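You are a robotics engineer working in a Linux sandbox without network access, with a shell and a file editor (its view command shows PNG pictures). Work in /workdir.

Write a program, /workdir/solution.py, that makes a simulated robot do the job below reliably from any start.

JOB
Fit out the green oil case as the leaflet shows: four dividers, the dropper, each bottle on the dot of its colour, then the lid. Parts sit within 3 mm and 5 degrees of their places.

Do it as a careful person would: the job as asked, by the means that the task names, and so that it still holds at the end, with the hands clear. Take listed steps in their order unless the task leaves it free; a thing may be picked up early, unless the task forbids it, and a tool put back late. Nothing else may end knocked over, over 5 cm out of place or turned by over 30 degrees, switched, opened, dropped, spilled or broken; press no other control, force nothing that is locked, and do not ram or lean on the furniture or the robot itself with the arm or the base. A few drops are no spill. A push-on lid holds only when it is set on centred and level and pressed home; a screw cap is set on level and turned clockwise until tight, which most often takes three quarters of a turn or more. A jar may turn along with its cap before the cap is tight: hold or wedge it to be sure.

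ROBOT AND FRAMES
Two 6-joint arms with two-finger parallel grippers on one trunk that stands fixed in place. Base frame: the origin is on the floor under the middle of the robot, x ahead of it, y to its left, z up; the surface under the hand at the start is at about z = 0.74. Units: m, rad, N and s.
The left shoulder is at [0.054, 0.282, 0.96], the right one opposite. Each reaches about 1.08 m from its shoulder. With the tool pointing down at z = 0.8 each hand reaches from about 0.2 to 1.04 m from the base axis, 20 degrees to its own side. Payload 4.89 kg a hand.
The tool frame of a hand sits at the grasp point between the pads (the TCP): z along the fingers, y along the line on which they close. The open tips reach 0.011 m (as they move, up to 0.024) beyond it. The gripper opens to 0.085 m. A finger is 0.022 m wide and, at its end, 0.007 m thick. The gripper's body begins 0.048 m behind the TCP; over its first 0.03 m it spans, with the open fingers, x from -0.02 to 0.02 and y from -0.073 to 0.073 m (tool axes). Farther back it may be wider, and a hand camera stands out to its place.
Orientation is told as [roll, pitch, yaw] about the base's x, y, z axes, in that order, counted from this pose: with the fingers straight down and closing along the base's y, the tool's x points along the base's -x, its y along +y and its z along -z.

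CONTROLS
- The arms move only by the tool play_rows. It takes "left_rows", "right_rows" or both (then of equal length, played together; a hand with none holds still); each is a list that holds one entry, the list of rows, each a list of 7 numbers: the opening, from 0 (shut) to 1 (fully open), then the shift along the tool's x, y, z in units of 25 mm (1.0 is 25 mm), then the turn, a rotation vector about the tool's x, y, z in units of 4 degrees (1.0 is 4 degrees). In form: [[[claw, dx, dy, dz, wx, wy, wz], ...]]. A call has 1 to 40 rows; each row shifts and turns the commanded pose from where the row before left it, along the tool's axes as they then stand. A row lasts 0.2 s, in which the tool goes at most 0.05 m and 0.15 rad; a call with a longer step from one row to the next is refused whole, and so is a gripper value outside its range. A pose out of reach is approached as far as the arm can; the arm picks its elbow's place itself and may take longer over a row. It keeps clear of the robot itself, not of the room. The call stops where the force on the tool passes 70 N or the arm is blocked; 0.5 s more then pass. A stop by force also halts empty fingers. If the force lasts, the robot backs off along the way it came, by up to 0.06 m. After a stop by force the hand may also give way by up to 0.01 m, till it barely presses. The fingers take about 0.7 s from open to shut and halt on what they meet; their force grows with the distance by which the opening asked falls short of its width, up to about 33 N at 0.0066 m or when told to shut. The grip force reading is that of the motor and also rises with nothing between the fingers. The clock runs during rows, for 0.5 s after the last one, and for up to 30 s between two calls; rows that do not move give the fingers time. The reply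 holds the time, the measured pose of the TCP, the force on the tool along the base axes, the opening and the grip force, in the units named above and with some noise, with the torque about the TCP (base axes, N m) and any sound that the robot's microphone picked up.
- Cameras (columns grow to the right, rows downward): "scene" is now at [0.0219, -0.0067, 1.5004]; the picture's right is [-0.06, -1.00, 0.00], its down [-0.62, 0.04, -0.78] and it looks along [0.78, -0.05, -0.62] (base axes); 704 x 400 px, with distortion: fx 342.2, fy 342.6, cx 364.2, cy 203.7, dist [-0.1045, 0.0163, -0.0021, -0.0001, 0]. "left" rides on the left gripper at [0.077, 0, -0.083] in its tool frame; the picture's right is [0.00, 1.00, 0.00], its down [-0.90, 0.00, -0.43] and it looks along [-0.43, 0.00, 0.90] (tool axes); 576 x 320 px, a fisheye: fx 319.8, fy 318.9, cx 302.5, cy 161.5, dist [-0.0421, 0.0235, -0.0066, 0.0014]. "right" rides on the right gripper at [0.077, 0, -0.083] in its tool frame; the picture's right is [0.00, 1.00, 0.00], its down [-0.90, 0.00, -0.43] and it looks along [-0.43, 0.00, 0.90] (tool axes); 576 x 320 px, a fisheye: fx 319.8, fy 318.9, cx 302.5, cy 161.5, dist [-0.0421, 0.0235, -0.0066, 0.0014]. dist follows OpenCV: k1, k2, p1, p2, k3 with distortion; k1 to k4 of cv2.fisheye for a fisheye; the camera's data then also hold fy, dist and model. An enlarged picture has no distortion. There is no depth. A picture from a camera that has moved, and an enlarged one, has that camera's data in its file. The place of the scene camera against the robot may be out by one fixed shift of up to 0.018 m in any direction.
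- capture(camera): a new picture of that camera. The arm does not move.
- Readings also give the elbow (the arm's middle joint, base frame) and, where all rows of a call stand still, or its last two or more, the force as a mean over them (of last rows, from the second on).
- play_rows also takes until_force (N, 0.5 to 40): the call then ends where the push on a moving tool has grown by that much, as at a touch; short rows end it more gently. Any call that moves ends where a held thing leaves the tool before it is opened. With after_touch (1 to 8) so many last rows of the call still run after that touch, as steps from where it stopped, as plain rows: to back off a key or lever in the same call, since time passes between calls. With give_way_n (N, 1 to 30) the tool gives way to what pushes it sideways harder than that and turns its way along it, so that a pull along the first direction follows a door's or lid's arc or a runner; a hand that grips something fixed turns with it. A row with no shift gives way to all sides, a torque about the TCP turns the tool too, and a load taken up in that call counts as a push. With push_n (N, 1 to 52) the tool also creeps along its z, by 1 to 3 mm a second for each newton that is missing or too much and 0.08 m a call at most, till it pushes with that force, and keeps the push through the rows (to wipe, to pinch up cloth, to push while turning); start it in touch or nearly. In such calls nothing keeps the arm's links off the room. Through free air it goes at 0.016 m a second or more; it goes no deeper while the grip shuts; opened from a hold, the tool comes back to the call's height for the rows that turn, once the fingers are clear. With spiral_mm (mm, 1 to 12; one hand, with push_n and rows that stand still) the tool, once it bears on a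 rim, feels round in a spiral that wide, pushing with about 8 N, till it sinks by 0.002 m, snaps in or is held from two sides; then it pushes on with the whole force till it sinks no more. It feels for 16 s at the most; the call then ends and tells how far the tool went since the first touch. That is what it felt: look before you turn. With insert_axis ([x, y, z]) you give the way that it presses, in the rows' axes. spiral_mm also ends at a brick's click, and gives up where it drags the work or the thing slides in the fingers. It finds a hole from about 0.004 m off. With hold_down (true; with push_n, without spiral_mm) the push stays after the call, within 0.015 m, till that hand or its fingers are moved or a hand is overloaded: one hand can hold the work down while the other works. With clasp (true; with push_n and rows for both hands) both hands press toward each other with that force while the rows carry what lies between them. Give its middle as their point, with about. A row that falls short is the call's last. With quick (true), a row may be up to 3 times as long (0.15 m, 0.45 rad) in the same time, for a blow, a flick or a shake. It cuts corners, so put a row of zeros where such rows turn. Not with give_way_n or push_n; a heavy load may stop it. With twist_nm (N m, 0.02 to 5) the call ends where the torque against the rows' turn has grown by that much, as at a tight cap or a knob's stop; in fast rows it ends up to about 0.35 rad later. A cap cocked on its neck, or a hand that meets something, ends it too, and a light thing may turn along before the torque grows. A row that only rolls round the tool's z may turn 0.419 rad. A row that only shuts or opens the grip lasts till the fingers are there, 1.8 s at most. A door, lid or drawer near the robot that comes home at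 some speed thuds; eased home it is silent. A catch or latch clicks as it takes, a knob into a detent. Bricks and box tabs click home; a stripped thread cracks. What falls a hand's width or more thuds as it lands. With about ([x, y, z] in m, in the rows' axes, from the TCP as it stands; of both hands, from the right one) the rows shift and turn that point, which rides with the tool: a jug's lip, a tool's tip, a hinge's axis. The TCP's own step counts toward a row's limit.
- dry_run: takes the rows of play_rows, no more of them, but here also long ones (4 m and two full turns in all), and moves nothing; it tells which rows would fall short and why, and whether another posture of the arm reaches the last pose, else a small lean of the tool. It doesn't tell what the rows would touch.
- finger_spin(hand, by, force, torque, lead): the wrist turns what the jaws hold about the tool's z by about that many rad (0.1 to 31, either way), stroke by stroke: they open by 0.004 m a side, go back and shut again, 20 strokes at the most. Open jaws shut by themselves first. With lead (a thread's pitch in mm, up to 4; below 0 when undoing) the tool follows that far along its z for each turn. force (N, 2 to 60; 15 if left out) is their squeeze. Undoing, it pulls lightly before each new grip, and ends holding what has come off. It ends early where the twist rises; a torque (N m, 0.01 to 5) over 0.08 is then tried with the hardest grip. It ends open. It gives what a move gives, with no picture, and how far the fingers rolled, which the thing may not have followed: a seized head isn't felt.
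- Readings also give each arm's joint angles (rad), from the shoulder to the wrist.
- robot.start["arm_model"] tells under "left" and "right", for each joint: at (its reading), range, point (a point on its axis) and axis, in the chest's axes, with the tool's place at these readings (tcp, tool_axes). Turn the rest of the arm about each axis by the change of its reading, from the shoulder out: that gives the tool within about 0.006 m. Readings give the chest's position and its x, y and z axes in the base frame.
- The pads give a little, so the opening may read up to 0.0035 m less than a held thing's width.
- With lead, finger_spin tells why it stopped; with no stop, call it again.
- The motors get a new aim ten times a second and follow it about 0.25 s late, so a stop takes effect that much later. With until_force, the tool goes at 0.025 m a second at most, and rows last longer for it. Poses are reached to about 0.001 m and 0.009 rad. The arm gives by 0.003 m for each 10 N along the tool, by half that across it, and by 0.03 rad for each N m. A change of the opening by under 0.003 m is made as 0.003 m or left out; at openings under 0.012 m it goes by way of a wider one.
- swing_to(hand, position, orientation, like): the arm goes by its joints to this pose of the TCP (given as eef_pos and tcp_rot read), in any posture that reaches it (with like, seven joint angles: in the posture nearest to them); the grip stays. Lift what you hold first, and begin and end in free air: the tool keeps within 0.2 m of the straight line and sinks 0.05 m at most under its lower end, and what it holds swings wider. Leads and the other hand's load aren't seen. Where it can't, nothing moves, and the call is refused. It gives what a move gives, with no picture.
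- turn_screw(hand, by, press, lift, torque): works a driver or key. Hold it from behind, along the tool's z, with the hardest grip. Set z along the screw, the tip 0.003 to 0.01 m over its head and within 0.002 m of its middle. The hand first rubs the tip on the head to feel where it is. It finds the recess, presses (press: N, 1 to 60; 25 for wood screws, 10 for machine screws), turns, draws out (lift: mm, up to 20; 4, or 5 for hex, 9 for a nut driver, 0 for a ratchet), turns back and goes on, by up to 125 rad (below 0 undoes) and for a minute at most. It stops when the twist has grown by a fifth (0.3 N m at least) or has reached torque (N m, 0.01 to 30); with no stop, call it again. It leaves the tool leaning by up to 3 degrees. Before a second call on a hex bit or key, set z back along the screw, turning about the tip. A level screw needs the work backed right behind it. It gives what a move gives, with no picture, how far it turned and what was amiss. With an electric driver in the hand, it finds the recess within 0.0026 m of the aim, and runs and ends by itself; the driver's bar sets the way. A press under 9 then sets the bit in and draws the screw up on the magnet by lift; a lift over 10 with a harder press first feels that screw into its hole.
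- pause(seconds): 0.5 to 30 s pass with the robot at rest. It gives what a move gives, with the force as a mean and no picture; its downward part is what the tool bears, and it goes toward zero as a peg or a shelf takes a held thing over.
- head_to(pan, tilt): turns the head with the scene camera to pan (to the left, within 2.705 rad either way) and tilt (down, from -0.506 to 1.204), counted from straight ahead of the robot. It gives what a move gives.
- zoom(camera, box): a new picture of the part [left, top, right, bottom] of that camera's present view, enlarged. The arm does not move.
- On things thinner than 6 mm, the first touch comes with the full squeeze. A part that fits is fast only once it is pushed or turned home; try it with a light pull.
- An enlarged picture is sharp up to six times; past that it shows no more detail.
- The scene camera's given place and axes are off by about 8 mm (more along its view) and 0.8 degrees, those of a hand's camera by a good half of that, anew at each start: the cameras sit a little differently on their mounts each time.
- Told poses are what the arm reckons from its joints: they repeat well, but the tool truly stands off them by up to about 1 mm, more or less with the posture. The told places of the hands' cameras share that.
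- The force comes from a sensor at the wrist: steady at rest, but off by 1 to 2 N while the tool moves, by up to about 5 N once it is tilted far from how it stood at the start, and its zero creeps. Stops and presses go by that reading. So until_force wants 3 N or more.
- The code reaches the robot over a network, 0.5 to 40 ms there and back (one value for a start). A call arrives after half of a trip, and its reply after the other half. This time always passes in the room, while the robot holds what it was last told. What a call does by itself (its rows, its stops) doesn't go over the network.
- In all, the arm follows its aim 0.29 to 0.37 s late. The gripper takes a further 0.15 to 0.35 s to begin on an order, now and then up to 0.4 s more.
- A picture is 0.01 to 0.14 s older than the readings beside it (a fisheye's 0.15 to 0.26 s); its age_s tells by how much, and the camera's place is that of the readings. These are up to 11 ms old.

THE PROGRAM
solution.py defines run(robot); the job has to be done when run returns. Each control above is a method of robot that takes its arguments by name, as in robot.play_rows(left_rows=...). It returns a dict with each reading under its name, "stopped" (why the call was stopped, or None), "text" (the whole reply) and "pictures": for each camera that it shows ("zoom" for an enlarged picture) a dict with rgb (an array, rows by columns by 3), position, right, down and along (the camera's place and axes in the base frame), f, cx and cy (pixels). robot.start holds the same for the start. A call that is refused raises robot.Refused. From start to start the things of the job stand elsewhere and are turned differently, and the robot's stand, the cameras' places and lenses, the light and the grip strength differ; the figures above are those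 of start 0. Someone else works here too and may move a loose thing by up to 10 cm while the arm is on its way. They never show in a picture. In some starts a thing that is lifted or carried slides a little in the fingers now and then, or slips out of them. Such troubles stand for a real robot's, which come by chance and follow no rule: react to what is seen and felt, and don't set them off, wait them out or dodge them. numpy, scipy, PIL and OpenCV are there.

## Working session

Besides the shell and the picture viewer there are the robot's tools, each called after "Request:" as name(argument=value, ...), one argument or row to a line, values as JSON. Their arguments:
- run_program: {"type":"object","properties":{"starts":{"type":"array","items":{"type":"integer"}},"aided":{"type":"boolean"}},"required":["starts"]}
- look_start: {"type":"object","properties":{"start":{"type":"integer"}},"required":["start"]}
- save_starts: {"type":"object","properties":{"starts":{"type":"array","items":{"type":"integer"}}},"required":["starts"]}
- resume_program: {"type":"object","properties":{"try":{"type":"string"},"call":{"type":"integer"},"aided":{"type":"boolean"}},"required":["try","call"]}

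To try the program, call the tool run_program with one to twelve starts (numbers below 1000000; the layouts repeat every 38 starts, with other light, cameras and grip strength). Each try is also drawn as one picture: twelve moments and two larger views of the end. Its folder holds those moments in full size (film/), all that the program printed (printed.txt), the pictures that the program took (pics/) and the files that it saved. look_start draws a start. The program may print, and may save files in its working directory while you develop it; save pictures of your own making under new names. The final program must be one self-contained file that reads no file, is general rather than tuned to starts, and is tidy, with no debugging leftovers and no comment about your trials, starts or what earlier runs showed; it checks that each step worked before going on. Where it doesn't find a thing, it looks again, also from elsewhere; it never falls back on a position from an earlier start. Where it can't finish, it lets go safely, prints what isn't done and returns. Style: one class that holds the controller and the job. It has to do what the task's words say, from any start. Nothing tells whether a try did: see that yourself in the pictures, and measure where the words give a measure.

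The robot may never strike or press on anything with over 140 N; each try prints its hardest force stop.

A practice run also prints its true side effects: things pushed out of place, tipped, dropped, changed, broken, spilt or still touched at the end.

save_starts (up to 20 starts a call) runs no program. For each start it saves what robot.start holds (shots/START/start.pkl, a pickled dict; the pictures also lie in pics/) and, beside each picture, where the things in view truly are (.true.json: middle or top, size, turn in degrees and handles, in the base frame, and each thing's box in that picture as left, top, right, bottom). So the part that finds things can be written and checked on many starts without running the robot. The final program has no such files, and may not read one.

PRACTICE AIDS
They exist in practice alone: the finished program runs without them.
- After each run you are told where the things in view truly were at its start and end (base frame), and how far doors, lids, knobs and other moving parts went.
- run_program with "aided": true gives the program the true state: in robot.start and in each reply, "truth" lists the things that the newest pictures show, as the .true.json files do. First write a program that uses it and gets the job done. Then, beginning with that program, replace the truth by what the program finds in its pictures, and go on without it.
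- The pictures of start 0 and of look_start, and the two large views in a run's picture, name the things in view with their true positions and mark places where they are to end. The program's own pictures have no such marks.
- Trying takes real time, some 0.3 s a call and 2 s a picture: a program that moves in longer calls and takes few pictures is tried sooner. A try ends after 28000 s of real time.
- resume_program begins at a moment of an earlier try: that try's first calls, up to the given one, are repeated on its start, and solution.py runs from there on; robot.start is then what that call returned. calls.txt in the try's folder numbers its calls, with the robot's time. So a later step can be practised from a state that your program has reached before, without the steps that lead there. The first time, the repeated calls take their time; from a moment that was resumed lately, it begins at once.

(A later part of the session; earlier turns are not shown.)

```bash
cd /workdir/dev/src; cat e_ctl.py
```

```text
GROUND = ([solid(box((0, 2000), (-1000, 1000), (-50, 0)))], frame(Z * TABLE), 0.7 * MM)
# The inside of the case, where colours are lost in the shade.
SHADE = [solid(box((-52.8, 79.8), (-61.8, 61.8), (0, 35)))]
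HOUSING = [solid(box((37, 97), (-14, 14), (-78, -118)))]
HOVER = 0.08
# Clearances from roomy to tight: mm beside and under the gripper, mm of spare opening, and cost.
CLEARANCES = ((6, 2.3, 18, 0), (4.5, 2.3, 13, 10), (3, 2.3, 10, 25), (1.5, 1.5, 7, 70), (0, 0.7, 5, 200))


class Trouble(Exception):
    """A step did not work out and may be tried again."""


class CaseFitter:
    """The controller of the two arms and the job itself."""

    def __init__(self, robot):
        self.robot = robot
        self.state = robot.start
        self.rng = np.random.default_rng(0)
        self.densities = material_densities(0)
        self.likely = likely_cells(self.densities)
        self.likely_in_shade = self.likely | likely_cells(material_densities(1.4))
        self.lens = dict(robot.start["pictures"])
        self.mount = {hand: inv(self.tool(hand)) @ told_pose(self.lens[hand]) for hand in HANDS}
        self.correction = {camera: np.eye(4) for camera in self.lens}
        self.cast = {camera: np.ones(3) for camera in self.lens}
        self.aim = {hand: self.tool(hand) for hand in HANDS}
        self.opening = {hand: OPEN for hand in HANDS}
        self.held = {hand: None for hand in HANDS}
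        self.trouble = None
        self.clutter = self.walls = relief([])
        self.case = new_thing("case", case_parts(), 3, (20, 20, 0, 0, 0, 12), grips=case_grips())
        self.leaflet = new_thing("leaflet", leaflet_parts(), 5, (30, 40, 0, 0, 0, 5), swing=15)
        self.tray = new_thing("tray", tray_parts(), 5, (40, 40, 0, 0, 0, 15), swing=45)
        self.rack = new_thing("rack", rack_parts(), 5, (40, 40, 0, 0, 0, 15), swing=45)
        self.steps = leaflet_steps()
        self.parts = sum(self.steps, [])
        self.dividers, self.dropper, self.bottles, self.lid = self.parts[:4], self.parts[4], self.parts[5:-1], self.parts[-1]
        self.things = [self.leaflet, self.case, self.tray, self.rack] + self.parts

    # ------------------------------------------------------------ moving

    def tool(self, hand):
        R = Rotation.from_euler("xyz", self.state[hand + "_tcp_rot"]).as_matrix() @ DOWN
        return frame(self.state[hand + "_eef_pos"], R)

    def width(self, hand):
        return self.state[hand + "_width"]

    def is_at(self, hand, pose, slack):
        """Whether the tool is within `slack` mm of a pose, and within half as many degrees."""
        off = inv(self.tool(hand)) @ pose
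        return norm(off[:3, 3]) < slack * MM and norm(rotvec(off)) < slack / 2 * DEG

    def play(self, hand, poses, rest=2, **guards):
        """Leads the tool through poses, one row each; tells why it was stopped, if it was."""
        steps = [inv(a) @ b for a, b in zip([self.aim[hand], *poses], poses)]
        rows = [[*(step[:3, 3] / 0.025), *(rotvec(step) / (4 * DEG))] for step in steps] + [[0] * 6] * rest
        rows = np.c_[np.full(len(rows), min(1, self.opening[hand] / OPEN)), rows].tolist()
        for k in range(0, len(rows), 40):
            try:
                self.state = self.robot.play_rows(**{hand + "_rows": [rows[k:k + 40]]}, **guards)
            except self.robot.Refused as refusal:
                self.aim[hand] = self.tool(hand)
                raise Trouble(f"a move was refused ({refusal})") from refusal
            if self.state["stopped"]:
                break
        self.aim[hand] = poses[-1] if poses else self.aim[hand]
        if self.state["stopped"] or not self.is_at(hand, self.aim[hand], 3):
            self.aim[hand] = self.tool(hand)
        thing = self.held[hand]
        if thing is not None:
            self.note(thing, self.tool(hand) @ thing.in_hand)
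            if self.width(hand) < (1.5 * MM if thing.model.plain else min(thing.gripped / 2, 5 * MM)):
                self.held[hand], thing.found = None, False
                thing.lost += 1
                raise Trouble(f"the {thing.name} slipped out of the fingers")
            if thing.model.plain and self.width(hand) < 6 * MM < thing.gripped:
                thing.in_hand, thing.gripped = righted(thing.in_hand), self.width(hand)
                thing.lost += 1
                raise Trouble(f"the {thing.name} turned in the fingers")
        return self.state["stopped"]

    def slide(self, hand, goal, step=0.03, **options):
        """Moves the tool along a straight line."""
        start = self.aim[hand]
        way = np.r_[goal[:3, 3] - start[:3, 3], rotvec(goal @ inv(start))]
        count = int(max(norm(way[:3]) / step, norm(way[3:]) / 0.12)) + 1
        return self.play(hand, [nudged(start, way * (k + 1) / count) for k in range(count)], **options)

    def align(self, hand, goal):
        """Brings the tool onto a pose as closely as the arm's steps allow."""
        for attempt in range(3):
            if self.is_at(hand, goal, 0.5 + 0.3 * attempt):
                return
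            if attempt:
                self.aim[hand] = self.tool(hand)
            if self.slide(hand, goal, 0.02):
                raise Trouble("the hand was stopped on its way")

    def travel(self, hand, goal):
        """Swings the arm to a pose, lifted on the way as high as it takes to clear everything."""
        self.make_room(hand)
        start, end = joints(hand, self.tool(hand)), joints(hand, goal)
        if np.isnan(start[2]):
            start = joints(hand, nudged(self.tool(hand), np.r_[-3 * MM * X, 0, 0, 0]))
        if np.isnan([start, end]).any():
            raise Trouble("a pose is out of reach")
        heights = [widened(self.relief(self.held[hand]), 0.015)]
        points = self.bulk(hand)
        share = np.linspace(0, 1, 40)[:, None]
        way = start + (end - start) * share
        lift = np.zeros(len(way))
        for _ in range(40):
            q = way - lift[:, None] * np.eye(6)[1]
            low = np.minimum(headroom(heights, skeleton(hand, q)[0], points)[0], self.wrist_room(heights[0], hand, q)) < 0.015
            if not low.any():
                break
            lift += 0.015 * low
        lift = np.max(lift[None] - 0.5 * abs(share - share.T), 1)
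        way = np.vstack([start, way - lift[:, None] * np.eye(6)[1], end])
        poses = skeleton(hand, way)[0]
        effort = np.maximum(norm(np.diff(poses[:, :3, 3], axis=0), axis=1) / 0.042,
                            norm(rotvec(inv(poses[:-1]) @ poses[1:]), axis=1) / 0.125)
        effort = np.r_[0, np.cumsum(effort + 1e-9)]
        stops = np.linspace(0, effort[-1], int(effort[-1]) + 2)[1:]
        if self.play(hand, list(skeleton(hand, np.array([np.interp(stops, effort, q) for q in way.T]).T)[0])):
            raise Trouble("the arm was stopped on its way")

    def bulk(self, hand):
        """Points on the gripper and on what it holds, in the tool's frame."""
        points = [gripper_points(round(max(self.width(hand), self.opening[hand]) / MM))[::2]]
        thing = self.held[hand]
        if thing is not None:
            points += [carry(thing.in_hand, p) for p in (thing.model.corners, thing.model.points[:600])]
        return np.vstack(points).astype(np.float32)

    @staticmethod
    def wrist_room(heights, hand, q):
        """How far the wrist's housings stay above a relief at these joints."""
        ball = (drum((-66, 0), (-58, 32), (-35, 56), (0, 66), sides=12) * MM).astype(np.float32)
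        links = skeleton(hand, np.nan_to_num(q))[1]
        return headroom([heights], frame(links[:, 1:].reshape(-1, 3)), ball).reshape(-1, 3).min(1)

    def relief(self, *without):
        things = [thing for thing in self.things if thing.found and all(thing is not other for other in without)]
        return np.maximum(relief(things), self.clutter)

    def make_room(self, hand):
        """Parks the other arm before this one goes out over the table."""
        other = OTHER[hand]
        if self.held[other] is None and self.tool(other)[0, 3] > 0.4 > self.tool(hand)[0, 3]:
            self.park(other)

    def park(self, hand):
        self.travel(hand, frame((0.36, -0.38 * INWARD[hand], 1.0), DOWN))

    def set_fingers(self, hand, opening):
        self.opening[hand] = min(opening, OPEN)
        self.play(hand, [], rest=4)

    # ------------------------------------------------------------ seeing

    def camera_pose(self, camera):
        return told_pose(self.lens[camera]) if camera == "scene" else self.tool(camera) @ self.mount[camera]

    def look(self, camera, points):
        """An enlarged picture of the part of a camera's view that holds these points."""
        lens = self.lens[camera]
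        x, y, z = carry(inv(self.camera_pose(camera)), points).T
        off = np.arctan2(np.hypot(x, y), z)
        if camera == "scene":
            off = np.tan(off) * (1 + lens["dist"][0] * np.tan(off) ** 2 + lens["dist"][1] * np.tan(off) ** 4)
        pixels = unit(np.c_[x, y]) * off[:, None] * lens["f"] + (lens["cx"], lens["cy"])
        size = np.array(lens["rgb"].shape[1::-1])
        low, high = np.clip(pixels.min(0) - 10, 0, size), np.clip(pixels.max(0) + 10, 0, size)
        span = np.clip(high - low, (110, 66), (400, 320) if camera == "scene" else (310, 310))
        low = np.clip((low + high - span) / 2, 0, size - span)
        picture = self.robot.zoom(camera=camera, box=np.r_[low, low + span].round().tolist())["pictures"]["zoom"]
        return self.view_of(camera, picture)

    def look_at(self, things, *cameras):
        points = np.vstack([carry(thing.pose, thing.model.corners) for thing in things])
        return [self.look(camera, points) for camera in cameras]

    def view_of(self, camera, picture):
        white = table_colour(picture["rgb"], self.cast[camera])
        self.cast[camera] = 0.7 * self.cast[camera] + 0.3 * white / white.mean()
        view = SimpleNamespace(camera=camera, image=(picture["rgb"] / white).astype(np.float32), f=picture["f"],
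                               centre=np.array([picture["cx"], picture["cy"]]), told=told_pose(picture), blockers=[],
                               carrier=np.eye(4) if camera == "scene" else self.tool(camera))
        self.correct(view)
        for hand in HANDS:
            solids = [solid(corners) for corners in gripper_parts(self.width(hand))]
            view.blockers.append((solids[3:] + (solids[:2] + HOUSING) * (hand != camera), self.tool(hand), 0.8 * MM))
            if self.held[hand] is not None:
                view.blockers.append((self.held[hand].model.solids, self.held[hand].pose, MM))
            if hand != camera:
                view.blockers.append((arm_solids(hand, self.tool(hand)), np.eye(4), 0.0))
        read_colours(view, self.densities, self.likely)
        return view

    def correct(self, view):
        view.pose = view.carrier @ self.correction[view.camera] @ inv(view.carrier) @ view.told

    def peer(self, hand, point, distance, yaw=0.0, slant=25.0, aside=0.0):
        """Puts a hand's camera where it looks at a point, as near to the asked way as the arm can.

        The yaw counts from the arm's direction; `aside` shifts the camera across its line of sight.
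        """
        if self.held[hand] is None:
            self.opening[hand] = OPEN
        ahead = np.arctan2(*(point - SHOULDER[hand])[1::-1])
        yaws, leans, backs = np.array(list(product((0, -15, 15, -30, 30), np.arange(0, 46, 5), (1, 1.15, 1.3, 1.6)))).T
        R = turn(Z * ahead) @ turn(-Y * leans[:, None] * DEG) @ turn(Z * (yaw + yaws[:, None]) * DEG)
        R = R @ turn(-Y * (slant - 25) * DEG) @ DOWN
        eye = np.c_[np.full(len(R), aside), np.zeros(len(R)), distance * backs]
        poses = frame(point - np.einsum("nij,nj->ni", R, carry(self.mount[hand], eye)), R)
        q = joints(hand, poses)
        heights = widened(np.maximum(self.relief(self.held[hand]), self.walls), 0.02)
        clear = np.minimum(headroom([heights], poses, self.bulk(hand))[0], self.wrist_room(heights, hand, q)) > 0.03
        cost = np.where(reachable(q) & (q[:, 2] > 0.3) & clear, abs(yaws) / 2 + leans + 70 * backs, np.inf)
        if np.isinf(cost.min()):
            return False
        self.travel(hand, poses[cost.argmin()])
        return True
```

```bash
cd /workdir/dev/src; cat f1_see.py
```

```text
    def views_of(self, hand, point, radius, yaws, slant=22.0):
        """Pictures of a spot on the table from several sides."""
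        return [self.look(hand, ring(point, radius)) for yaw in yaws if self.peer(hand, point, 0.1 + 1.2 * radius, yaw, slant)]

    def table_views(self):
        """The whole table through the scene camera, with both arms out of the way."""
        for hand in HANDS:
            if self.tool(hand)[0, 3] > 0.4:
                self.park(hand)
        tiles = [box(xs, ys, (740, 790)) for xs in ((480, 790), (780, 1130)) for ys in ((-20, 560), (-560, 20))]
        return [self.look("scene", tile * MM) for tile in tiles]

    def overviews(self, hand):
        """One half of the table through that side's hand camera."""
        spots = ((0.93, 0.2, 20), (0.95, 0.4, -20), (0.7, 0.38, -10), (0.7, 0.15, 10))
        return [view for x, y, yaw in spots
                for view in self.views_of(hand, np.array([x, -y * INWARD[hand], TABLE + 0.02]), 0.22, [yaw * INWARD[hand]], 15)]

    # ------------------------------------------------------------ finding things

    def note(self, thing, pose):
        """Records where a thing is; what sits in the case goes along with it."""
        thing.pose, thing.found = pose, True
        for part in self.parts if thing is self.case else ():
            if part.in_case is not None:
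                part.pose = pose @ part.in_case

    def others(self, thing):
        """The other known things that rest on the table."""
        return [other for other in self.things if other.found and all(other is not t for t in (thing, *self.held.values()))]

    def neighbours(self, thing, gap):
        """The things near this one that are not seated in the case."""
        return [other for other in self.others(thing) if other.in_case is None
                and norm(other.pose[:2, 3] - thing.pose[:2, 3]) < gap + thing.size + other.size]

    def measure(self, thing, guess, trust, views, reach, lit=False, start=None):
        """Fits a thing's model to the views and tells whether edges and colours bear the fit out.

        With `lit` the colours have to be those of the open table, not of the shade of the case or the hand.
        """
        blockers, filled = [GROUND], False
        for other in self.others(thing):
            rides = thing is self.case and other.in_case is not None
            pose, filled = guess @ other.in_case if rides else other.pose, filled or rides
            if norm(pose[:3, 3] - guess[:3, 3]) < 0.05 + other.size + thing.size:
                blockers.append((other.model.solids, pose, 0.7 * MM))
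        fit = fit_edges(thing.model, guess, trust, views, blockers, reach, start)
        if filled or (thing is not self.case and self.case.found):
            blockers.append((SHADE, fit.pose if filled else self.case.pose, 0.0))
        fit.colour, fit.even = agreement(thing.model, fit.pose, views, blockers, self.likely if lit else self.likely_in_shade)
        fit.good = fit.count >= 25 and fit.support > 0.4 and fit.colour > 0.5 and fit.support * fit.colour > 0.28
        fit.merit = fit.support * fit.colour * fit.count ** 0.25
        return fit

    def track(self, thing, views):
        """Refines a thing's pose, if it is still where it was."""
        drift = belief((2, 2, 0.1), (0.05, 0.05, 1)) if thing.flat else belief((2, 2, 0.5), (1, 1, 2))
        fit = self.measure(thing, thing.pose, inv(inv(thing.info) + inv(drift)), views, 5 * MM)
        if thing is self.case and fit.count >= 25 and fit.support < 0.68:
            # Shoved by the thickness of a wall, the case still half fits its old place.
            shoved = frame(turn(Z * np.arange(8)[:, None] * 45 * DEG) @ X * 7 * MM) @ thing.pose
            fits = [self.measure(thing, pose, belief((6, 6, 0.1), (0.05, 0.05, 3)), views, 6 * MM) for pose in shoved]
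            fit = max([fit] + [other for other in fits if other.support > fit.support + 0.08], key=lambda fit: fit.merit)
            fit.good &= fit.support > 0.55
        if fit.good:
            thing.info = fit.info
            self.note(thing, fit.pose)
        return fit

    def best_fit(self, thing, views, guesses=()):
        """Looks for a thing all over these views, and at some guessed poses."""
        cells = [unexplained(thing.model, view, self.others(thing)) for view in views]
        bases = (0,) if thing.flat else (0, 8, 8, 16)
        starts = [(seeds(thing.model, (tilt,), thing.swing, bases, views, cells, self.rng, 2000), thing.freedom, cells)
                  for tilt in thing.tilts]
        if thing.lost and not thing.flat:
            starts += self.tumbles(thing, views, cells)
        likeliest = [pair for poses, freedom, cells in starts if len(poses)
                     for pair in zip(*climb(thing.model, poses, freedom, views, cells, self.rng))]
        likeliest.sort(key=lambda pair: -pair[1])
        fits = [self.loose_fit(thing, pose, views) for pose in guesses]
        for rank, (pose, score) in enumerate(likeliest[:10]):
            if not any(fit.good for fit in fits) or (rank < 3 + len(starts) and score > 0.6 * likeliest[0][1]):
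                fits.append(self.loose_fit(thing, pose, views))
        if fits and (thing.size > 0.1 or thing.lost):
            fits += [self.loose_fit(thing, pose, views) for pose in lookalikes(thing, max(fits, key=lambda fit: fit.merit).pose, views)]
        return max((fit for fit in fits if fit.good), key=lambda fit: fit.merit, default=None)

    def tumbles(self, thing, views, cells):
        """Ways in which a thing may have come to lie after a fall, with the freedom and the pixels to judge them by.

        In the case, a divider looks like the wood around it, so there all pixels count.
        """
        heights, freedom = widened(self.relief(thing), 1.5 * MM), np.maximum(thing.freedom, np.repeat((5 * MM, 12 * DEG), 3))
        tilts = (0, 15) if thing is self.lid else range(0, 181, 15)
        starts = [(seeds(thing.model, tilts, 180, (0, 8, 16), views, cells, self.rng, 3000), cells)]
        if self.case.found:
            cells = [unexplained(thing.model, view, [t for t in self.others(thing) if t is not self.case]) for view in views]
            count = 6000
            R = turn(Z * self.rng.uniform(0, 2 * np.pi, (count, 1))) @ turn(X * self.rng.choice(tilts, (count, 1)) * DEG)
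            starts.append((frame(carry(self.case.pose, self.case.middle + self.rng.normal(0, 0.04, (count, 3))), R), cells))
        return [(settled(thing, poses, heights, self.rng), freedom, cells) for poses, cells in starts if len(poses)]

    def loose_fit(self, thing, guess, views):
        """A fit from a rough guess; it only counts where the thing can really be."""
        reach = (5 + 50 * thing.size) * MM
        if thing.flat:
            fit = self.measure(thing, levelled(guess), belief((15, 15, 0.5), (0.2, 0.2, 5)), views, reach, True)
        else:
            lit = not self.case.found or norm((guess[:3, 3] - carry(self.case.pose, self.case.middle))[:2]) > 0.085
            fit = self.measure(thing, guess, belief((8, 8, 4), 8), views, reach, lit)
            corners = carry(fit.pose, thing.model.corners)
            on_mat = np.any([(abs(carry(inv(mat.pose), corners) - mat.middle)[:, :2] < 0.11).all(1)
                             for mat in (self.tray, self.rack) if mat.found], 0)
            fit.good &= (corners[:, 2] - 8 * MM * on_mat).min() > TABLE - 5 * MM
            fit.pose = raised(fit.pose, max(0, TABLE - corners[:, 2].min()))
            if thing.lost:
                ground = widened(relief(self.others(thing)), 4 * MM)
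                fit.good &= headroom([ground], fit.pose[None], thing.model.points[:400])[0, 0] < 0.01
        if thing.model.plain:
            fit.merit *= fit.even
            fit.good &= fit.support * fit.colour * fit.even > 0.42
        taken = [other.pose for other in self.others(thing) if not other.flat] + thing.mirages
        fit.merit *= 0.5 ** sum(norm(pose[:3, 3] - fit.pose[:3, 3]) < 0.012 for pose in taken)
        fit.good &= in_work_area(fit.pose)
        fit.good &= thing is self.leaflet or any(in_picture(view, project(view, carry(fit.pose, thing.middle))[0]) for view in views)
        return fit

    def search(self, thing, views, guesses=(), support=0.0):
        """Finds a thing afresh in these views, or marks it as lost."""
        fit = self.best_fit(thing, views, guesses)
        thing.found = fit is not None and fit.support > support
        if thing.found:
            thing.info = fit.info
            self.note(thing, fit.pose)
        return thing.found

    def follow(self, things, views):
        """Keeps up with those of these things that the views show; returns the ones that have gone."""
        gone = []
        for thing, fit in [(thing, self.track(thing, views)) for thing in things]:
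            if fit.count > 100 and not fit.good and not self.search(thing, views, [thing.pose], 0.6):
                thing.found = True
                gone.append(thing)
        return gone

    def sweeps(self, thing):
        """Ever wider looks for a lost thing, each with the support that a find in it needs."""
        if thing.pose is not None and not any(pose is thing.pose for pose in thing.mirages[1:]):
            spot = np.r_[thing.pose[:2, 3], TABLE + 0.02]
            yield self.views_of(self.nearest_hand(spot), spot, 0.12 + thing.size, (-40, 40), 15), 0.55
        views = self.table_views()
        if len(thing.mirages) < 2:
            yield views, 0.6
        yield views + self.overviews("left") + self.overviews("right"), 0.0

    def find(self, thing):
        """Looks for a thing that is not where it was: first round that place, then everywhere."""
        thing.lost += 1
        for views, support in self.sweeps(thing):
            self.follow([other for other in self.others(thing) if other.size > 0.1], views)
            seats = [self.case.pose @ thing.seat] if thing.seat is not None and self.case.found else []
            if self.search(thing, views, seats, support):
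                return
        raise Trouble(f"the {thing.name} is nowhere to be seen")

    def nearest_hand(self, point):
        """The hand to look at a point with: one that holds something, else the nearer, favouring one that is out."""
        return min(HANDS, key=lambda hand: norm(point - SHOULDER[hand]) - 0.08 * (self.tool(hand)[0, 3] > 0.4)
                   - (self.held[hand] is not None))

    def inspect(self, thing):
        """Measures a thing and its neighbours from close by."""
        for _ in range(3):
            if not thing.found:
                self.find(thing)
            spot, yaw = carry(thing.pose, thing.middle), self.rng.uniform(-10, 10) * min(thing.tries, 3)
            yaws = (-65, 0, 65) if thing.lost else (-35, 35)
            views = self.views_of(self.nearest_hand(spot), spot, 0.05 + thing.size, np.add(yaws, yaw))
            if not self.search(thing, views, [thing.pose], max(0.6 - 0.02 * len(thing.mirages), 0.48)):
                thing.mirages.append(thing.pose)
                continue
            for other in self.follow(self.neighbours(thing, 0.03), views):
                if other.grips:
                    self.find(other)
            if norm(carry(thing.pose, thing.middle) - spot) < 0.03:
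                thing.mirages.clear()
                return
        raise Trouble(f"the {thing.name} could not be measured")

    def calibrate_hand(self, hand):
        """Finds out how a hand's camera sits, from views of the case from all sides."""
        side, case = INWARD[hand], self.case
        for _ in range(3):
            if not case.found:
                self.find(case)
            middle, views = carry(case.pose, case.middle), []
            for distance, yaw, slant, aside in ((0.36, 0, 25, 0), (0.24, -60 * side, 20, 0), (0.24, 0, 25, 0.09),
                                                (0.24, 0, 25, -0.09), (0.24, 70 * side, 20, 0)):
                if self.peer(hand, middle, distance, yaw, slant, aside):
                    views.append(self.look(hand, ring(middle, 0.5 * distance)))
            poses = [climb(case.model, case.pose[None], case.freedom + 6 * MM * np.eye(6)[2], [view],
                           [unexplained(case.model, view, [])], self.rng)[0][0] for view in views]
            fits = [self.measure(case, pose, belief(8, (1, 1, 3)), [view], 8 * MM) for pose, view in zip(poses, views)]
            for _ in range(3):
                sightings = [(view, fit.marks[0], levelled(case.pose)) for view, fit in zip(views, fits) if fit.good]
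                if len(sightings) < 3:
                    break
                self.correction[hand], step = camera_error(sightings, belief((40, 40, 0.05), (0.03, 0.03, 5)))
                case.pose, case.info = nudged(levelled(case.pose), step), belief(0.5, 0.2)
                for view in views:
                    self.correct(view)
                fits = [self.measure(case, case.pose, belief(2, 0.4), [view], 4 * MM) for view in views]
            else:
                if all(fit.good and deviation(case, fit.pose, case.pose)[0] < 1.5 * MM for fit in fits):
                    return views
            self.correction[hand], case.found = np.eye(4), False
        raise Trouble(f"the {hand} camera could not be calibrated")

    def calibrate_scene(self, views):
        """Finds out how the scene camera sits: first by the case, then by all that the hands have measured."""
        for things in ([self.case], [thing for thing in self.others(None) if thing.flat]):
            sightings = []
            for thing in things:
                fit = (self.best_fit(thing, views) if len(things) == 1
                       else self.measure(thing, thing.pose, belief(6, 0.5), views, 8 * MM))
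                if fit and fit.good:
                    sightings += [(view, marks, levelled(thing.pose)) for view, marks in zip(views, fit.marks) if marks]
            if sightings:
                self.correction["scene"], _ = camera_error(sightings, belief(0.01, 0.01))
            for view in views:
                self.correct(view)

    def tie_scene(self, view):
        """Shifts the scene camera so that it shows the case just where a hand's camera has seen it."""
        fit = self.measure(self.case, self.case.pose, belief((3, 3, 0.1), 0.1), [view], 4 * MM)
        if fit.good:
            self.correction["scene"] = frame(self.case.pose[:3, 3] - fit.pose[:3, 3]) @ self.correction["scene"]
            self.correct(view)

    def map_room(self):
        """Finds out where the walls and the other things on the table are, by the yellow cloth in the tub."""
        corner = np.array([1.0, -0.7, TABLE])
        for camera in ("scene", "right"):
            if camera == "scene" or self.peer(camera, corner, 0.45):
                yellow = self.likely_in_shade[MATERIALS.index("yellow")]
                cloth, area = largest_patch(self.look(camera, ring(corner, 0.3)), yellow, TABLE + 0.05)
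                if area > 0.005:
                    models = [SimpleNamespace(solids=[solid(corners) for corners in parts]) for parts in room_parts()]
                    self.clutter, self.walls = (relief([SimpleNamespace(model=model, pose=frame(cloth - 0.05 * Z))]) for model in models)
                    return

    def survey(self):
        """Calibrates the cameras and finds every thing on the table."""
        for hand in HANDS:
            self.park(hand)
        self.state = self.robot.head_to(pan=0, tilt=0.7)
        self.lens["scene"] = self.robot.capture(camera="scene")["pictures"]["scene"]
        views = [self.look("scene", box((650, 1100), (-300, 300), (740, 800)) * MM)]
        for thing in (self.leaflet, self.case):
            if not self.search(thing, views):
                self.search(thing, self.table_views())
        self.map_room()
        left, right = (self.calibrate_hand(hand)[:1] + self.overviews(hand) for hand in HANDS)
        views = left + right
        for thing, side in ((self.leaflet, views), (self.lid, left), (self.tray, right)):
            if not self.search(thing, side, [thing.pose] * thing.found):
                self.search(thing, views)
        scene = self.table_views()
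        self.calibrate_scene(scene)
        self.map_room()
        filled = self.best_fit(new_thing("rack", rack_parts(True), 4, (30, 30, 0, 0, 0, 12), swing=45), left + scene)
        for thing, slot in zip([self.rack] + self.dividers, [np.eye(4)] + SLOTS) if filled else ():
            thing.pose, thing.info, thing.found = filled.pose @ slot, belief(1, 0.5), True
        for thing in sorted(self.bottles, key=lambda bottle: "white" in bottle.name):
            self.search(thing, views + scene)
        self.search(self.dropper, views + scene, [self.tray.pose @ saddle for saddle in SADDLES if self.tray.found])
        return True
```

```bash
cd /workdir/dev/src; cat f2_plan.py g_run.py
```

```text
    # ------------------------------------------------------------ planning

    def surroundings(self, *without):
        """The relief of everything but these things, widened for each grade of clearance."""
        heights = np.maximum(self.relief(*without), self.walls)
        return [widened(heights, side * MM) for side, *_ in CLEARANCES]

    def options(self, hand, thing, pose, grips, around, gap=1.0, stay=False):
        """For each grip on a thing at a pose: the cost, tool pose and opening of the best way to do it.

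        `gap` scales the spare opening; letting go needs less of it than taking hold.
        With `stay` the hand would rather not turn from how it stands.
        """
        tools = pose @ thing.symmetry @ np.array([g.tool for g in grips])[:, None]
        q = joints(hand, tools)
        untried = reachable(q) & reachable(joints(hand, raised(tools, HOVER)))
        untried[untried] = self.wrist_room(around[0], hand, q[untried]) > 0.01
        widths = np.array([g.width for g in grips])
        cost, opening = np.full(untried.shape, np.inf), np.zeros(untried.shape)
        own = relief([stand_in(thing, pose)]) if untried.any() else None
        for heights, (_, under, spare, price) in zip(around, CLEARANCES):
            for width in np.unique(widths[untried.any(1)]):
                wide = max(width + max(gap * spare, 5) * MM, 13 * MM)
                todo = untried & (widths == width)[:, None]
                room = headroom([heights, own], tools[todo], gripper_points(round(wide / MM)))
                room[0] = np.minimum(room[0], headroom([heights], tools[todo], gap_points(wide))[0])
                todo[todo] = (room[0] > under * MM) & (room[1] > 0)
                cost[todo], opening[todo], untried[todo] = price, wide, False
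        strain = (0.25 * angle(tools[..., :3, 2], -Z) / DEG + 4 * abs(q[..., 5]) + 100 * np.maximum(abs(q[..., 5]) - 2.6, 0)
                  + 15 * abs(q[..., 0]) + 60 * np.maximum(0.6 - q[..., 2], 0) + 100 * np.maximum(abs(q[..., 3:5]).max(-1) - 0.95, 0))
        cost += np.nan_to_num(strain) + stay * 100 * (angle(tools[..., :3, 1], self.tool(hand)[:3, 1]) > 7 * DEG)
        return [SimpleNamespace(hand=hand, cost=cost[k, s], tool=tools[k, s], opening=opening[k, s], grip=grips[k])
                for k, s in enumerate(cost.argmin(1))]

    def best_move(self, thing, pose, goal, around, takes=None):
        """The cheapest way to take a thing at one pose and leave it at another with one grip."""
        best = SimpleNamespace(cost=np.inf)
        for hand in HANDS:
            ways = takes[hand] if takes else self.options(hand, thing, pose, thing.grips, around)
            ways = [way for way in ways if way.cost < np.inf]
            for take, leave in zip(ways, self.options(hand, thing, goal, [way.grip for way in ways], around, 0.5) if ways else ()):
                cost = take.cost + leave.cost + take.grip.cost
                if cost < best.cost:
                    best = SimpleNamespace(cost=cost, take=take, goal=goal)
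        return best

    def way_down(self, hand, pose, around, stay=False):
        """The way to leave the held thing at a pose, with the grip that the hand has on it."""
        thing = self.held[hand]
        hold = SimpleNamespace(tool=inv(thing.in_hand), width=thing.gripped)
        return self.options(hand, thing, pose, [hold], around, 0.5, stay)[0]

    def free_spot(self, thing, wish, margin):
        """The place nearest to a wished one where the table is bare for a thing and a margin round it."""
        bare = (self.relief(thing) == 0).astype(np.uint8)
        lack = thing.size - cv2.distanceTransform(bare, cv2.DIST_L2, 5)[::6, ::6].ravel() * CELL
        spots = CORNER + np.mgrid[:EXTENT[0]:6, :EXTENT[1]:6].reshape(2, -1).T * CELL
        cost = norm(spots - wish, axis=1) + 8 * np.maximum(lack + margin, 0) + 50 * np.maximum(lack, 0)
        cost[(abs(spots - (0.75, 0)) > (0.17, 0.45)).any(1)] = np.inf
        return np.r_[spots[cost.argmin()], TABLE]

    def resting_poses(self, thing):
        """Ways to lay a thing down at a free place in front, where either end is easy to reach."""
        turns = [turn(Z * yaw) for yaw in np.arange(12) * 30 * DEG]
        if thing is self.dropper:
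            turns = [R @ turn(X * 94 * DEG) for R in turns]
        elif thing.model.round:
            turns = [R @ turn(X * 90 * DEG) for R in turns] + [np.eye(3)]
        wishes = np.array([(0.64, 0.24), (0.64, -0.24)]) + self.rng.normal(0, 0.02, 2)
        spots = [self.free_spot(thing, wish, 0.06 if thing.size < 0.1 else 0.02) for wish in wishes]
        return [laid(thing, spot, R) for spot in spots for R in turns]

    def plan(self, thing, *without):
        """The next move that brings a part toward its seat: straight there, or by way of a free place."""
        around, seat = self.surroundings(thing, *without), self.case.pose @ thing.seat
        takes = {hand: self.options(hand, thing, thing.pose, thing.grips, around) for hand in HANDS}
        best = self.best_move(thing, thing.pose, seat, around, takes)
        best.goal = None
        for pose in self.resting_poses(thing) if best.cost > 200 else ():
            move = self.best_move(thing, thing.pose, pose, around, takes)
            if move.cost + 100 < best.cost:
                move.cost += 60 + self.best_move(thing, pose, seat, around).cost
                best = min(best, move, key=lambda m: m.cost)
        return min([best] + self.rescues(thing, None, around), key=lambda move: move.cost)

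    def rescues(self, thing, goal, around):
        """The moves that take up a divider that has fallen over."""
        grips = fallen_divider_grips(thing, thing.pose)
        return [SimpleNamespace(cost=way.cost + way.grip.cost + 50, take=way, goal=goal)
                for hand in HANDS if grips for way in self.options(hand, thing, thing.pose, grips, around, 1.3)]

    def plan_aside(self, thing):
        """The cheapest move that takes a thing to a free place."""
        around, poses = self.surroundings(thing), self.resting_poses(thing)
        takes = {hand: self.options(hand, thing, thing.pose, thing.grips, around) for hand in HANDS}
        moves = [self.best_move(thing, thing.pose, pose, around, takes) for pose in poses]
        return min(moves + self.rescues(thing, poses[0], around), key=lambda move: move.cost)

    def stray(self, part):
        """Another part that lies in or on the case where it does not belong, or None."""
        for other in self.neighbours(self.case, 0):
            if other is not part and other.seat is not None:
                inside = abs(carry(inv(self.case.pose) @ other.pose, other.model.points) - self.case.middle)[:, :2] < 0.06
                if inside.all(1).any() and (other is self.lid or deviation(other, other.pose, self.case.pose @ other.seat)[0] > 8 * MM):
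                    return other
        return None

    def obstacle(self, thing, cost):
        """A loose neighbour that should make way for a part, or None if that would not help."""
        near = [other for other in self.neighbours(thing, 0.06) if other.seat is not None]
        move = self.plan(thing, *near) if near else None
        if move is None or not move.cost + 150 < cost:
            return None
        room = headroom([widened(relief([other]), 6 * MM) for other in near], move.take.tool[None],
                        gripper_points(round(move.take.opening / MM)))[:, 0]
        return next((near[k] for k in np.argsort(room) if room[k] < 2 * MM and self.plan_aside(near[k]).cost < min(cost, 400)), None)

    def pushes(self, hand, thing, around, spread):
        """Ways to set the shut fingers low beside a thing and run them into it, each with its likely outcome.

        They are drawn at random, within `spread` of the direction to the arm's shoulder.
        """
        own, hull, count = relief([thing]), gripper_points(0)[::2], 20000
        course, heading, lean, spin, gap = self.rng.uniform((-spread, -0.4, 0, -3, 0.1), (spread, 0.4, 1.1, 3, 0.6), (count, 5)).T[..., None]
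        ahead = np.arctan2(*(thing.pose[:3, 3] - SHOULDER[hand])[1::-1])
        ways, R = turn(Z * (ahead + course)) @ (-0.055 * X), turn(Z * (ahead + heading)) @ turn(-Y * lean) @ turn(Z * spin) @ DOWN
        spots = carry(thing.pose, self.rng.choice(thing.model.corners, (count, 2)).mean(1)) * (1, 1, 0) + TABLE * Z
        tools = frame(spots - gap * ways - R[..., 2] * fingertip(0), R)
        some = np.flatnonzero(reachable(joints(hand, tools)) & reachable(joints(hand, frame(ways) @ tools)))[:1000]
        paths = np.array([frame(ways[some] * share) @ tools[some] for share in (0, 0.2, 0.4, 0.6, 0.8, 1)])
        room = [headroom([own], paths[0], hull)[0]] + [headroom([around[2]], poses, hull)[0] for poses in paths]
        paths = raised(paths, MM - np.min(room, 0)[:, None])
        bite = -np.min([headroom([own], poses, hull[hull[:, 2] > 0.005])[0] for poses in paths], 0)
        q = joints(hand, paths[0])
        bite *= reachable(q) & reachable(joints(hand, raised(paths[0], 0.04)))
        bite *= self.wrist_room(around[0], hand, q) > 0.01
        for i in np.argsort(-np.minimum(bite, 8 * MM))[:min(20, np.sum(bite > 1.5 * MM))]:
            k, tool = some[i], paths[0, i]
            step, inertia = ways[k] * (1 - gap[k]) * min(1, bite[i] / (8 * MM)), thing.size ** 2 / 3
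            arm = np.cross(spots[k] - thing.pose[:3, 3], unit(step))[2]
            yield SimpleNamespace(hand=hand, tool=tool, way=ways[k],
                                  outcome=nudged(thing.pose, np.r_[step * inertia, 0, 0, arm * norm(step)] / (inertia + arm ** 2)))

    def plan_push(self, thing, *along):
        """The push that most likely lets a thing be gripped, or else brings it toward the front.

        If it cannot be pushed alone, its loose neighbours are pushed `along`.
        """
        around, body = self.surroundings(thing, *along), thing.model.points[:400]
        sunk = min(headroom(around[-1:], thing.pose[None], body)[0, 0], 0) - MM

        def cost(push):
            grips = thing.grips + fallen_divider_grips(thing, push.outcome)
            takes = [way.cost + way.grip.cost for way in self.options(push.hand, thing, push.outcome, grips, around)]
            blocked = headroom(around[-1:], push.outcome[None], body)[0, 0] < sunk
            return min(*takes, 400) + 400 * blocked + 3000 * norm(push.outcome[:2, 3] - (0.62, 0))

        spreads = (0.7,) if thing.pose[0, 3] > 1.03 else (0.7, np.pi)
        pushes = [push for hand, spread in product(HANDS, spreads) for push in self.pushes(hand, thing, around, spread)]
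        if pushes:
            return min(pushes, key=cost)
        loose = [other for other in self.neighbours(thing, 0) if other.seat is not None]
        if loose and not along:
            return self.plan_push(thing, *loose)
        raise Trouble(f"there is no way to take the {thing.name}")


def run(robot):
    CaseFitter(robot).work()
```

```bash
cd /workdir/dev/src; cat f3_act.py
```

```text
    # ------------------------------------------------------------ taking and leaving

    def lower(self, hand, goal, beyond=0.0, force=7):
        """Lets the tool down to a pose and `beyond`, or until it touches; tells how far short of the pose it is."""
        self.slide(hand, raised(goal, -beyond), 0.02, until_force=force)
        return self.tool(hand)[2, 3] - goal[2, 3]

    def align_above(self, hand, goal, height):
        self.lower(hand, raised(goal, height))
        self.align(hand, raised(goal, self.tool(hand)[2, 3] - goal[2, 3]))

    def rise(self, hand, height=HOVER):
        self.slide(hand, raised(self.aim[hand], height), 0.02)

    def hold(self, hand, thing):
        thing.in_hand, thing.gripped, thing.in_case = inv(self.tool(hand)) @ thing.pose, self.width(hand), None
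        thing.hung = self.tool(hand)[2, :3]
        self.held[hand] = thing

    def release(self, hand, opening):
        self.held[hand].info = belief((2, 2, 1), 2)
        self.held[hand] = None
        self.set_fingers(hand, opening)

    def take(self, thing, way):
        """Picks a thing up, after a last look from right above it."""
        hand, hold = way.hand, inv(thing.pose) @ way.tool
        self.opening[hand] = way.opening
        self.travel(hand, raised(way.tool, HOVER))
        views = [self.look(hand, ring(carry(thing.pose, thing.middle), thing.size + 0.02))]
        if not self.track(thing, views).good:
            self.search(thing, views)
            raise Trouble(f"the {thing.name} is not where it was")
        goal = thing.pose @ hold
        self.slide(hand, raised(goal, HOVER), rest=0)
        self.align_above(hand, goal, 0.015)
        if self.lower(hand, goal, way.grip.grope) < 2.5 * MM:
            self.set_fingers(hand, 0)
            width = self.width(hand)
            by_faces = thing.model.plain and not way.grip.grope
            if width > 1.5 * MM and (way.grip.grope or abs(width - (3 * MM if by_faces else way.grip.width)) < 3 * MM):
                self.hold(hand, thing)
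                if by_faces:
                    thing.in_hand = righted(thing.in_hand)
                elif thing.model.plain:
                    thing.gripped = max(width, 7 * MM)
                return self.rise(hand)
            self.set_fingers(hand, way.opening)
        self.rise(hand)
        raise Trouble(f"the fingers did not get hold of the {thing.name}")

    def measure_held(self, hand, views):
        """Finds out how the held thing really sits in the fingers, as far as the views show it."""
        thing, tool = self.held[hand], self.tool(hand)
        play = inv(belief((0.9, 0.9, 0.9), (1.5, 3, 3), tool))
        for down in (Z, tool[:3, :3] @ thing.hung):
            play[:3, :3] += np.outer(down, down) * (1.8 * MM) ** 2
        pinch, lever = tool @ frame(0.016 * Z), np.eye(6)
        lever[:3, 3:] = np.cross((thing.pose - pinch)[:3, 3], np.eye(3))
        trust = inv(lever @ play @ lever.T)
        starts = [self.measure(thing, thing.pose, trust, some, 6 * MM).pose for some in (views, views[:1], views[1:])]
        fit = max((self.measure(thing, thing.pose, trust, views, 2 * MM, start=start) for start in starts), key=lambda fit: fit.clarity)
        if not fit.good or fit.support < 0.65:
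            cells = [unexplained(thing.model, view, []) for view in views]
            swung = pinch @ frame(R=turn(Y * np.linspace(-45, 45, 31)[:, None] * DEG)) @ inv(pinch) @ thing.pose
            poses = np.concatenate([raised(swung, slip * MM) for slip in (-8, -4, 0, 4, 8)])
            order = np.argsort(-rough_score(thing.model, poses, views, cells, 2.5 * MM, 200))
            fits = [self.measure(thing, pose, trust, views, 6 * MM) for pose in poses[order[:4]]]
            fit = max([fit] + [other for other in fits if other.support > 0.65], key=lambda fit: fit.merit)
        if fit.good:
            thing.in_hand = inv(tool) @ fit.pose
            self.note(thing, fit.pose)
        return fit.good

    def hand_over(self, giver):
        """Passes a divider that is held by its edges to the other hand, which takes it by its faces."""
        thing, taker = self.held[giver], OTHER[giver]
        slant, back = turn(X * INWARD[taker] * 45 * DEG), frame(-0.07 * Z)
        choices = []
        for yaw, first, second, way in product((0, -20, 20), thing.symmetry, thing.symmetry, thing.grips[:3]):
            pose, hold = frame((0.62, 0, 0.92), turn(Z * yaw * DEG) @ slant) @ first, second @ way.tool
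            q = np.array([joints(giver, pose @ inv(thing.in_hand)), joints(taker, pose @ hold)])
            if reachable(q).all() and abs(hold - inv(thing.in_hand))[0, 3] > 0.024:
                choices.append((abs(q[:, 3:]).sum() + abs(yaw) / 20 + 100 * abs(hold[0, 3]), pose, hold))
        if not choices:
            raise Trouble(f"the {thing.name} cannot be passed to the other hand")
        _, pose, hold = min(choices, key=lambda choice: choice[0])
        self.travel(giver, pose @ inv(thing.in_hand))
        if not self.measure_held(giver, self.look_at([thing], giver, "scene")):
            raise Trouble(f"the {thing.name} is not in the fingers as it should be")
        self.opening[taker] = 0.02
        try:
            self.travel(taker, thing.pose @ hold @ back)
            self.measure_held(giver, self.look_at([thing], taker, "scene"))
            self.slide(taker, thing.pose @ hold @ back, rest=0)
            self.slide(taker, thing.pose @ hold, 0.02, until_force=7)
            self.set_fingers(taker, 0)
            if self.held[giver] is not thing or not 1.5 * MM < self.width(taker) < 5 * MM:
                raise Trouble(f"the other hand did not get hold of the {thing.name}")
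            self.release(giver, 0.045)
            self.hold(taker, thing)
        finally:
            empty = giver if self.held[taker] is thing else taker
            self.set_fingers(empty, 0.045 if empty == giver else 0.02)
            self.slide(empty, self.aim[empty] @ back)
            self.park(empty)
        return taker

    def hover(self, hand):
        """Brings the held part over its seat, by what the cameras show there."""
        thing, way = self.held[hand], None
        for _ in range(5):
            way, before = self.way_down(hand, self.case.pose @ thing.seat, self.surroundings(thing), way is not None), way
            if way.cost == np.inf:
                raise Trouble(f"there is no room to set the {thing.name} down in this grip")
            above = raised(way.tool, HOVER)
            if before is not None and self.is_at(hand, above, 7):
                self.slide(hand, above)
                return way
            self.travel(hand, above)
            own, scene = self.look_at([thing, self.case], hand, "scene")
            if thing is not self.lid and self.track(self.case, [own]).good:
                self.tie_scene(scene)
            elif not self.track(self.case, [scene]).good:
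                self.inspect(self.case)
                way = None
                continue
            self.measure_held(hand, [own, scene])
        raise Trouble(f"the {thing.name} could not be brought over its place")

    def seat(self, hand, scatter):
        """Lets the held part down into its seat until it bears there, and draws the hand away."""
        thing = self.held[hand]
        way = self.hover(hand)
        target = nudged(way.tool, self.rng.normal(0, scatter, 6) * (MM, MM, 0, 0, 0, 0.7 * DEG))
        self.align_above(hand, target, 0.045)
        short = self.lower(hand, target, 7 * MM)
        if thing is self.lid and short < 12 * MM:
            short = min(short, max(self.lower(hand, target, 15 * MM, 30), 0))
        if abs(short) > 4.5 * MM:
            self.rise(hand, HOVER - short)
            raise Trouble(f"the {thing.name} came to a stop {short / MM:.0f} mm above its seat")
        self.note(thing, way.tool @ thing.in_hand)
        self.release(hand, way.opening)
        self.rise(hand)

    def leave(self, hand, way):
        """Lets the held thing down onto the table and draws the hand away."""
        self.travel(hand, raised(way.tool, HOVER))
        short = self.lower(hand, way.tool, 0.015)
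        if short > 0.012:
            self.rise(hand, HOVER - short)
            raise Trouble(f"something is in the way of the {self.held[hand].name}")
        self.release(hand, way.opening)
        self.rise(hand)

    def put_down(self, hand):
        """Gets rid of what the hand holds at a free place: in a resting pose if the grip allows, else as it hangs."""
        thing = self.held[hand]
        around, poses = self.surroundings(thing), self.resting_poses(thing)
        way = min((self.way_down(hand, pose, around) for pose in poses), key=lambda way: way.cost)
        if way.cost == np.inf:
            spot = self.free_spot(thing, (0.64, -0.24 * INWARD[hand]), 0.05)
            tool = frame(R=turn(X * INWARD[hand] * 30 * DEG * thing.model.plain) @ DOWN)
            way.tool = laid(thing, spot, (tool @ thing.in_hand)[:3, :3]) @ inv(thing.in_hand)
            way.opening, thing.lost = thing.gripped + 0.02, thing.lost + 1
        self.leave(hand, way)

    def push(self, thing):
        """Shoves a thing that cannot be gripped where it lies toward free room."""
        push = self.plan_push(thing)
        hand = push.hand
        self.opening[hand] = 0
        self.travel(hand, raised(push.tool, 0.04))
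        if self.lower(hand, push.tool, 0.0, 5) > 0:
            self.rise(hand, MM)
        self.slide(hand, frame(push.way) @ self.aim[hand], 0.01, until_force=15)
        self.rise(hand, 0.04)
        self.note(thing, push.outcome)
        thing.lost += 1

    def shift(self, thing, move):
        """Carries out a planned move; tells which hand ended it. A grip that fails is less liked from then on."""
        hand = move.take.hand
        move.take.grip.cost += 30
        self.take(thing, move.take)
        if thing.model.plain and thing.gripped > 6 * MM:
            hand = self.hand_over(hand)
        if move.goal is not None:
            way = self.way_down(hand, move.goal, self.surroundings(thing))
            if way.cost == np.inf:
                raise Trouble(f"there is no room to set the {thing.name} down in this grip")
            self.leave(hand, way)
        for attempt in range(3) if move.goal is None else ():
            try:
                self.seat(hand, 0.8 * np.sqrt(attempt))
                break
            except Trouble:
                if self.held[hand] is None or attempt == 2:
                    raise
        move.take.grip.cost -= 30
        return hand

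    # ------------------------------------------------------------ the job

    def check(self, part, views):
        """Tells, and notes, whether the views show a part in its seat."""
        seat = self.case.pose @ part.seat
        fit = self.measure(part, seat, belief(3, 2) if part is self.lid else belief((2, 2, 0.3), 0.7), views, 5 * MM)
        fit.pose = raised(fit.pose, max(seat[2, 3] - fit.pose[2, 3], 0))
        shift, tilt = deviation(part, fit.pose, seat)
        seated = fit.good and shift < (2.3 if part.tries < 4 and part.in_case is None else 2.9) * MM and tilt < 3.5 * DEG
        part.in_case = inv(self.case.pose) @ fit.pose if seated else None
        if fit.good:
            part.pose, part.info = fit.pose, fit.info
        return seated

    def audit(self, parts, hand):
        """Looks at the case from two sides and checks that these parts are in their seats."""
        for _ in range(2):
            views = self.views_of(hand, carry(self.case.pose, self.case.middle) + 0.02 * Z, 0.11, (-35, 35))
            if self.track(self.case, views).good or parts[0] is self.lid:
                return all([self.check(part, views) for part in parts])
            self.inspect(self.case)
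        raise Trouble("the case could not be measured")

    def bring_case(self):
        """Lifts the case to the front of the table if both hands cannot work in it where it stands."""
        case = self.case
        if not case.found:
            self.find(case)
        if max(norm((carry(case.pose, case.middle) - SHOULDER[hand])[:2]) for hand in HANDS) < 0.79:
            return True
        self.inspect(case)
        # Set askew, it does not show its dividers edge-on to the scene camera.
        skew = (np.arctan2(case.pose[1, 0], case.pose[0, 0]) / DEG + 45) % 90 - 45
        askew = turn(Z * np.sign(skew) * max(20 - abs(skew), 0) * DEG) @ levelled(case.pose)[:3, :3]
        goal = laid(case, self.free_spot(case, (0.63, 0), 0.035), askew)
        move = self.best_move(case, case.pose, goal, self.surroundings(case))
        if move.cost == np.inf:
            raise Trouble("the case cannot be taken up")
        self.shift(case, move)
        self.inspect(case)
        return True

    def install(self, part):
        """Makes one move that brings a part nearer to its seat."""
        obstacle = self.stray(part)
        if obstacle is None:
            self.inspect(part)
            move = self.plan(part)
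            obstacle = self.obstacle(part, move.cost) if move.cost > 350 else None
        if obstacle is not None:
            self.inspect(obstacle)
            part, move = obstacle, self.plan_aside(obstacle)
        if move.cost == np.inf:
            return self.push(part)
        hand = self.shift(part, move)
        if move.goal is None:
            views = [] if part is self.lid else self.look_at([self.case], hand, "scene")
            if not (views and self.track(self.case, views).good and self.check(part, views)):
                self.audit([part], hand)

    def next_part(self):
        """The part whose turn it is; within a step, a stubborn one lets the others go first."""
        for step in self.steps:
            waiting = [part for part in step if part.in_case is None]
            if waiting:
                return min(waiting, key=lambda part: part.tries // 4)
        return None

    def attempt(self, action, *arguments):
        """Runs an action, with empty hands before and after; tells what it returned, or None after a trouble."""
        try:
            self.empty_hands()
            return action(*arguments)
        except Trouble as trouble:
            self.trouble = trouble
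            return None

    def empty_hands(self):
        for hand in HANDS:
            if self.held[hand] is not None:
                self.put_down(hand)

    def close_case(self):
        """Puts the lid on, once all that goes under it is seen to be in place."""
        if not self.lid.found:
            self.find(self.lid)
        if norm(self.lid.pose[:2, 3] - self.case.pose[:2, 3]) > 0.15:
            if not self.audit([self.dropper] + self.bottles, "left"):
                return
            self.tie_scene(*self.look_at([self.case], "scene"))
        self.install(self.lid)

    def find_missing(self, parts):
        for part in parts:
            if not part.found:
                self.attempt(self.find, part)

    def fit_out(self):
        if not any(self.attempt(self.survey) for _ in range(3)):
            return
        self.find_missing(self.parts)
        any(self.attempt(self.bring_case) for _ in range(5))
        while (part := self.next_part()) is not None and part.tries < 20:
            known = [other for other in self.parts if other.found]
            part.tries += 1
            if part is self.lid:
                self.attempt(self.close_case)
            else:
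                self.attempt(self.install, part)
            self.find_missing(known)

    def work(self):
        """Does the job, clears the hands, and prints what is left undone."""
        try:
            self.fit_out()
        finally:
            for hand in HANDS * 2:
                if self.held[hand] is not None or self.tool(hand)[0, 3] > 0.4:
                    self.attempt(self.park, hand)
            undone = [part.name for part in self.parts if part.in_case is None]
            print(f"Not in place: {', '.join(undone)}. Last trouble: {self.trouble}." if undone else "The case is fitted out and closed.")
```

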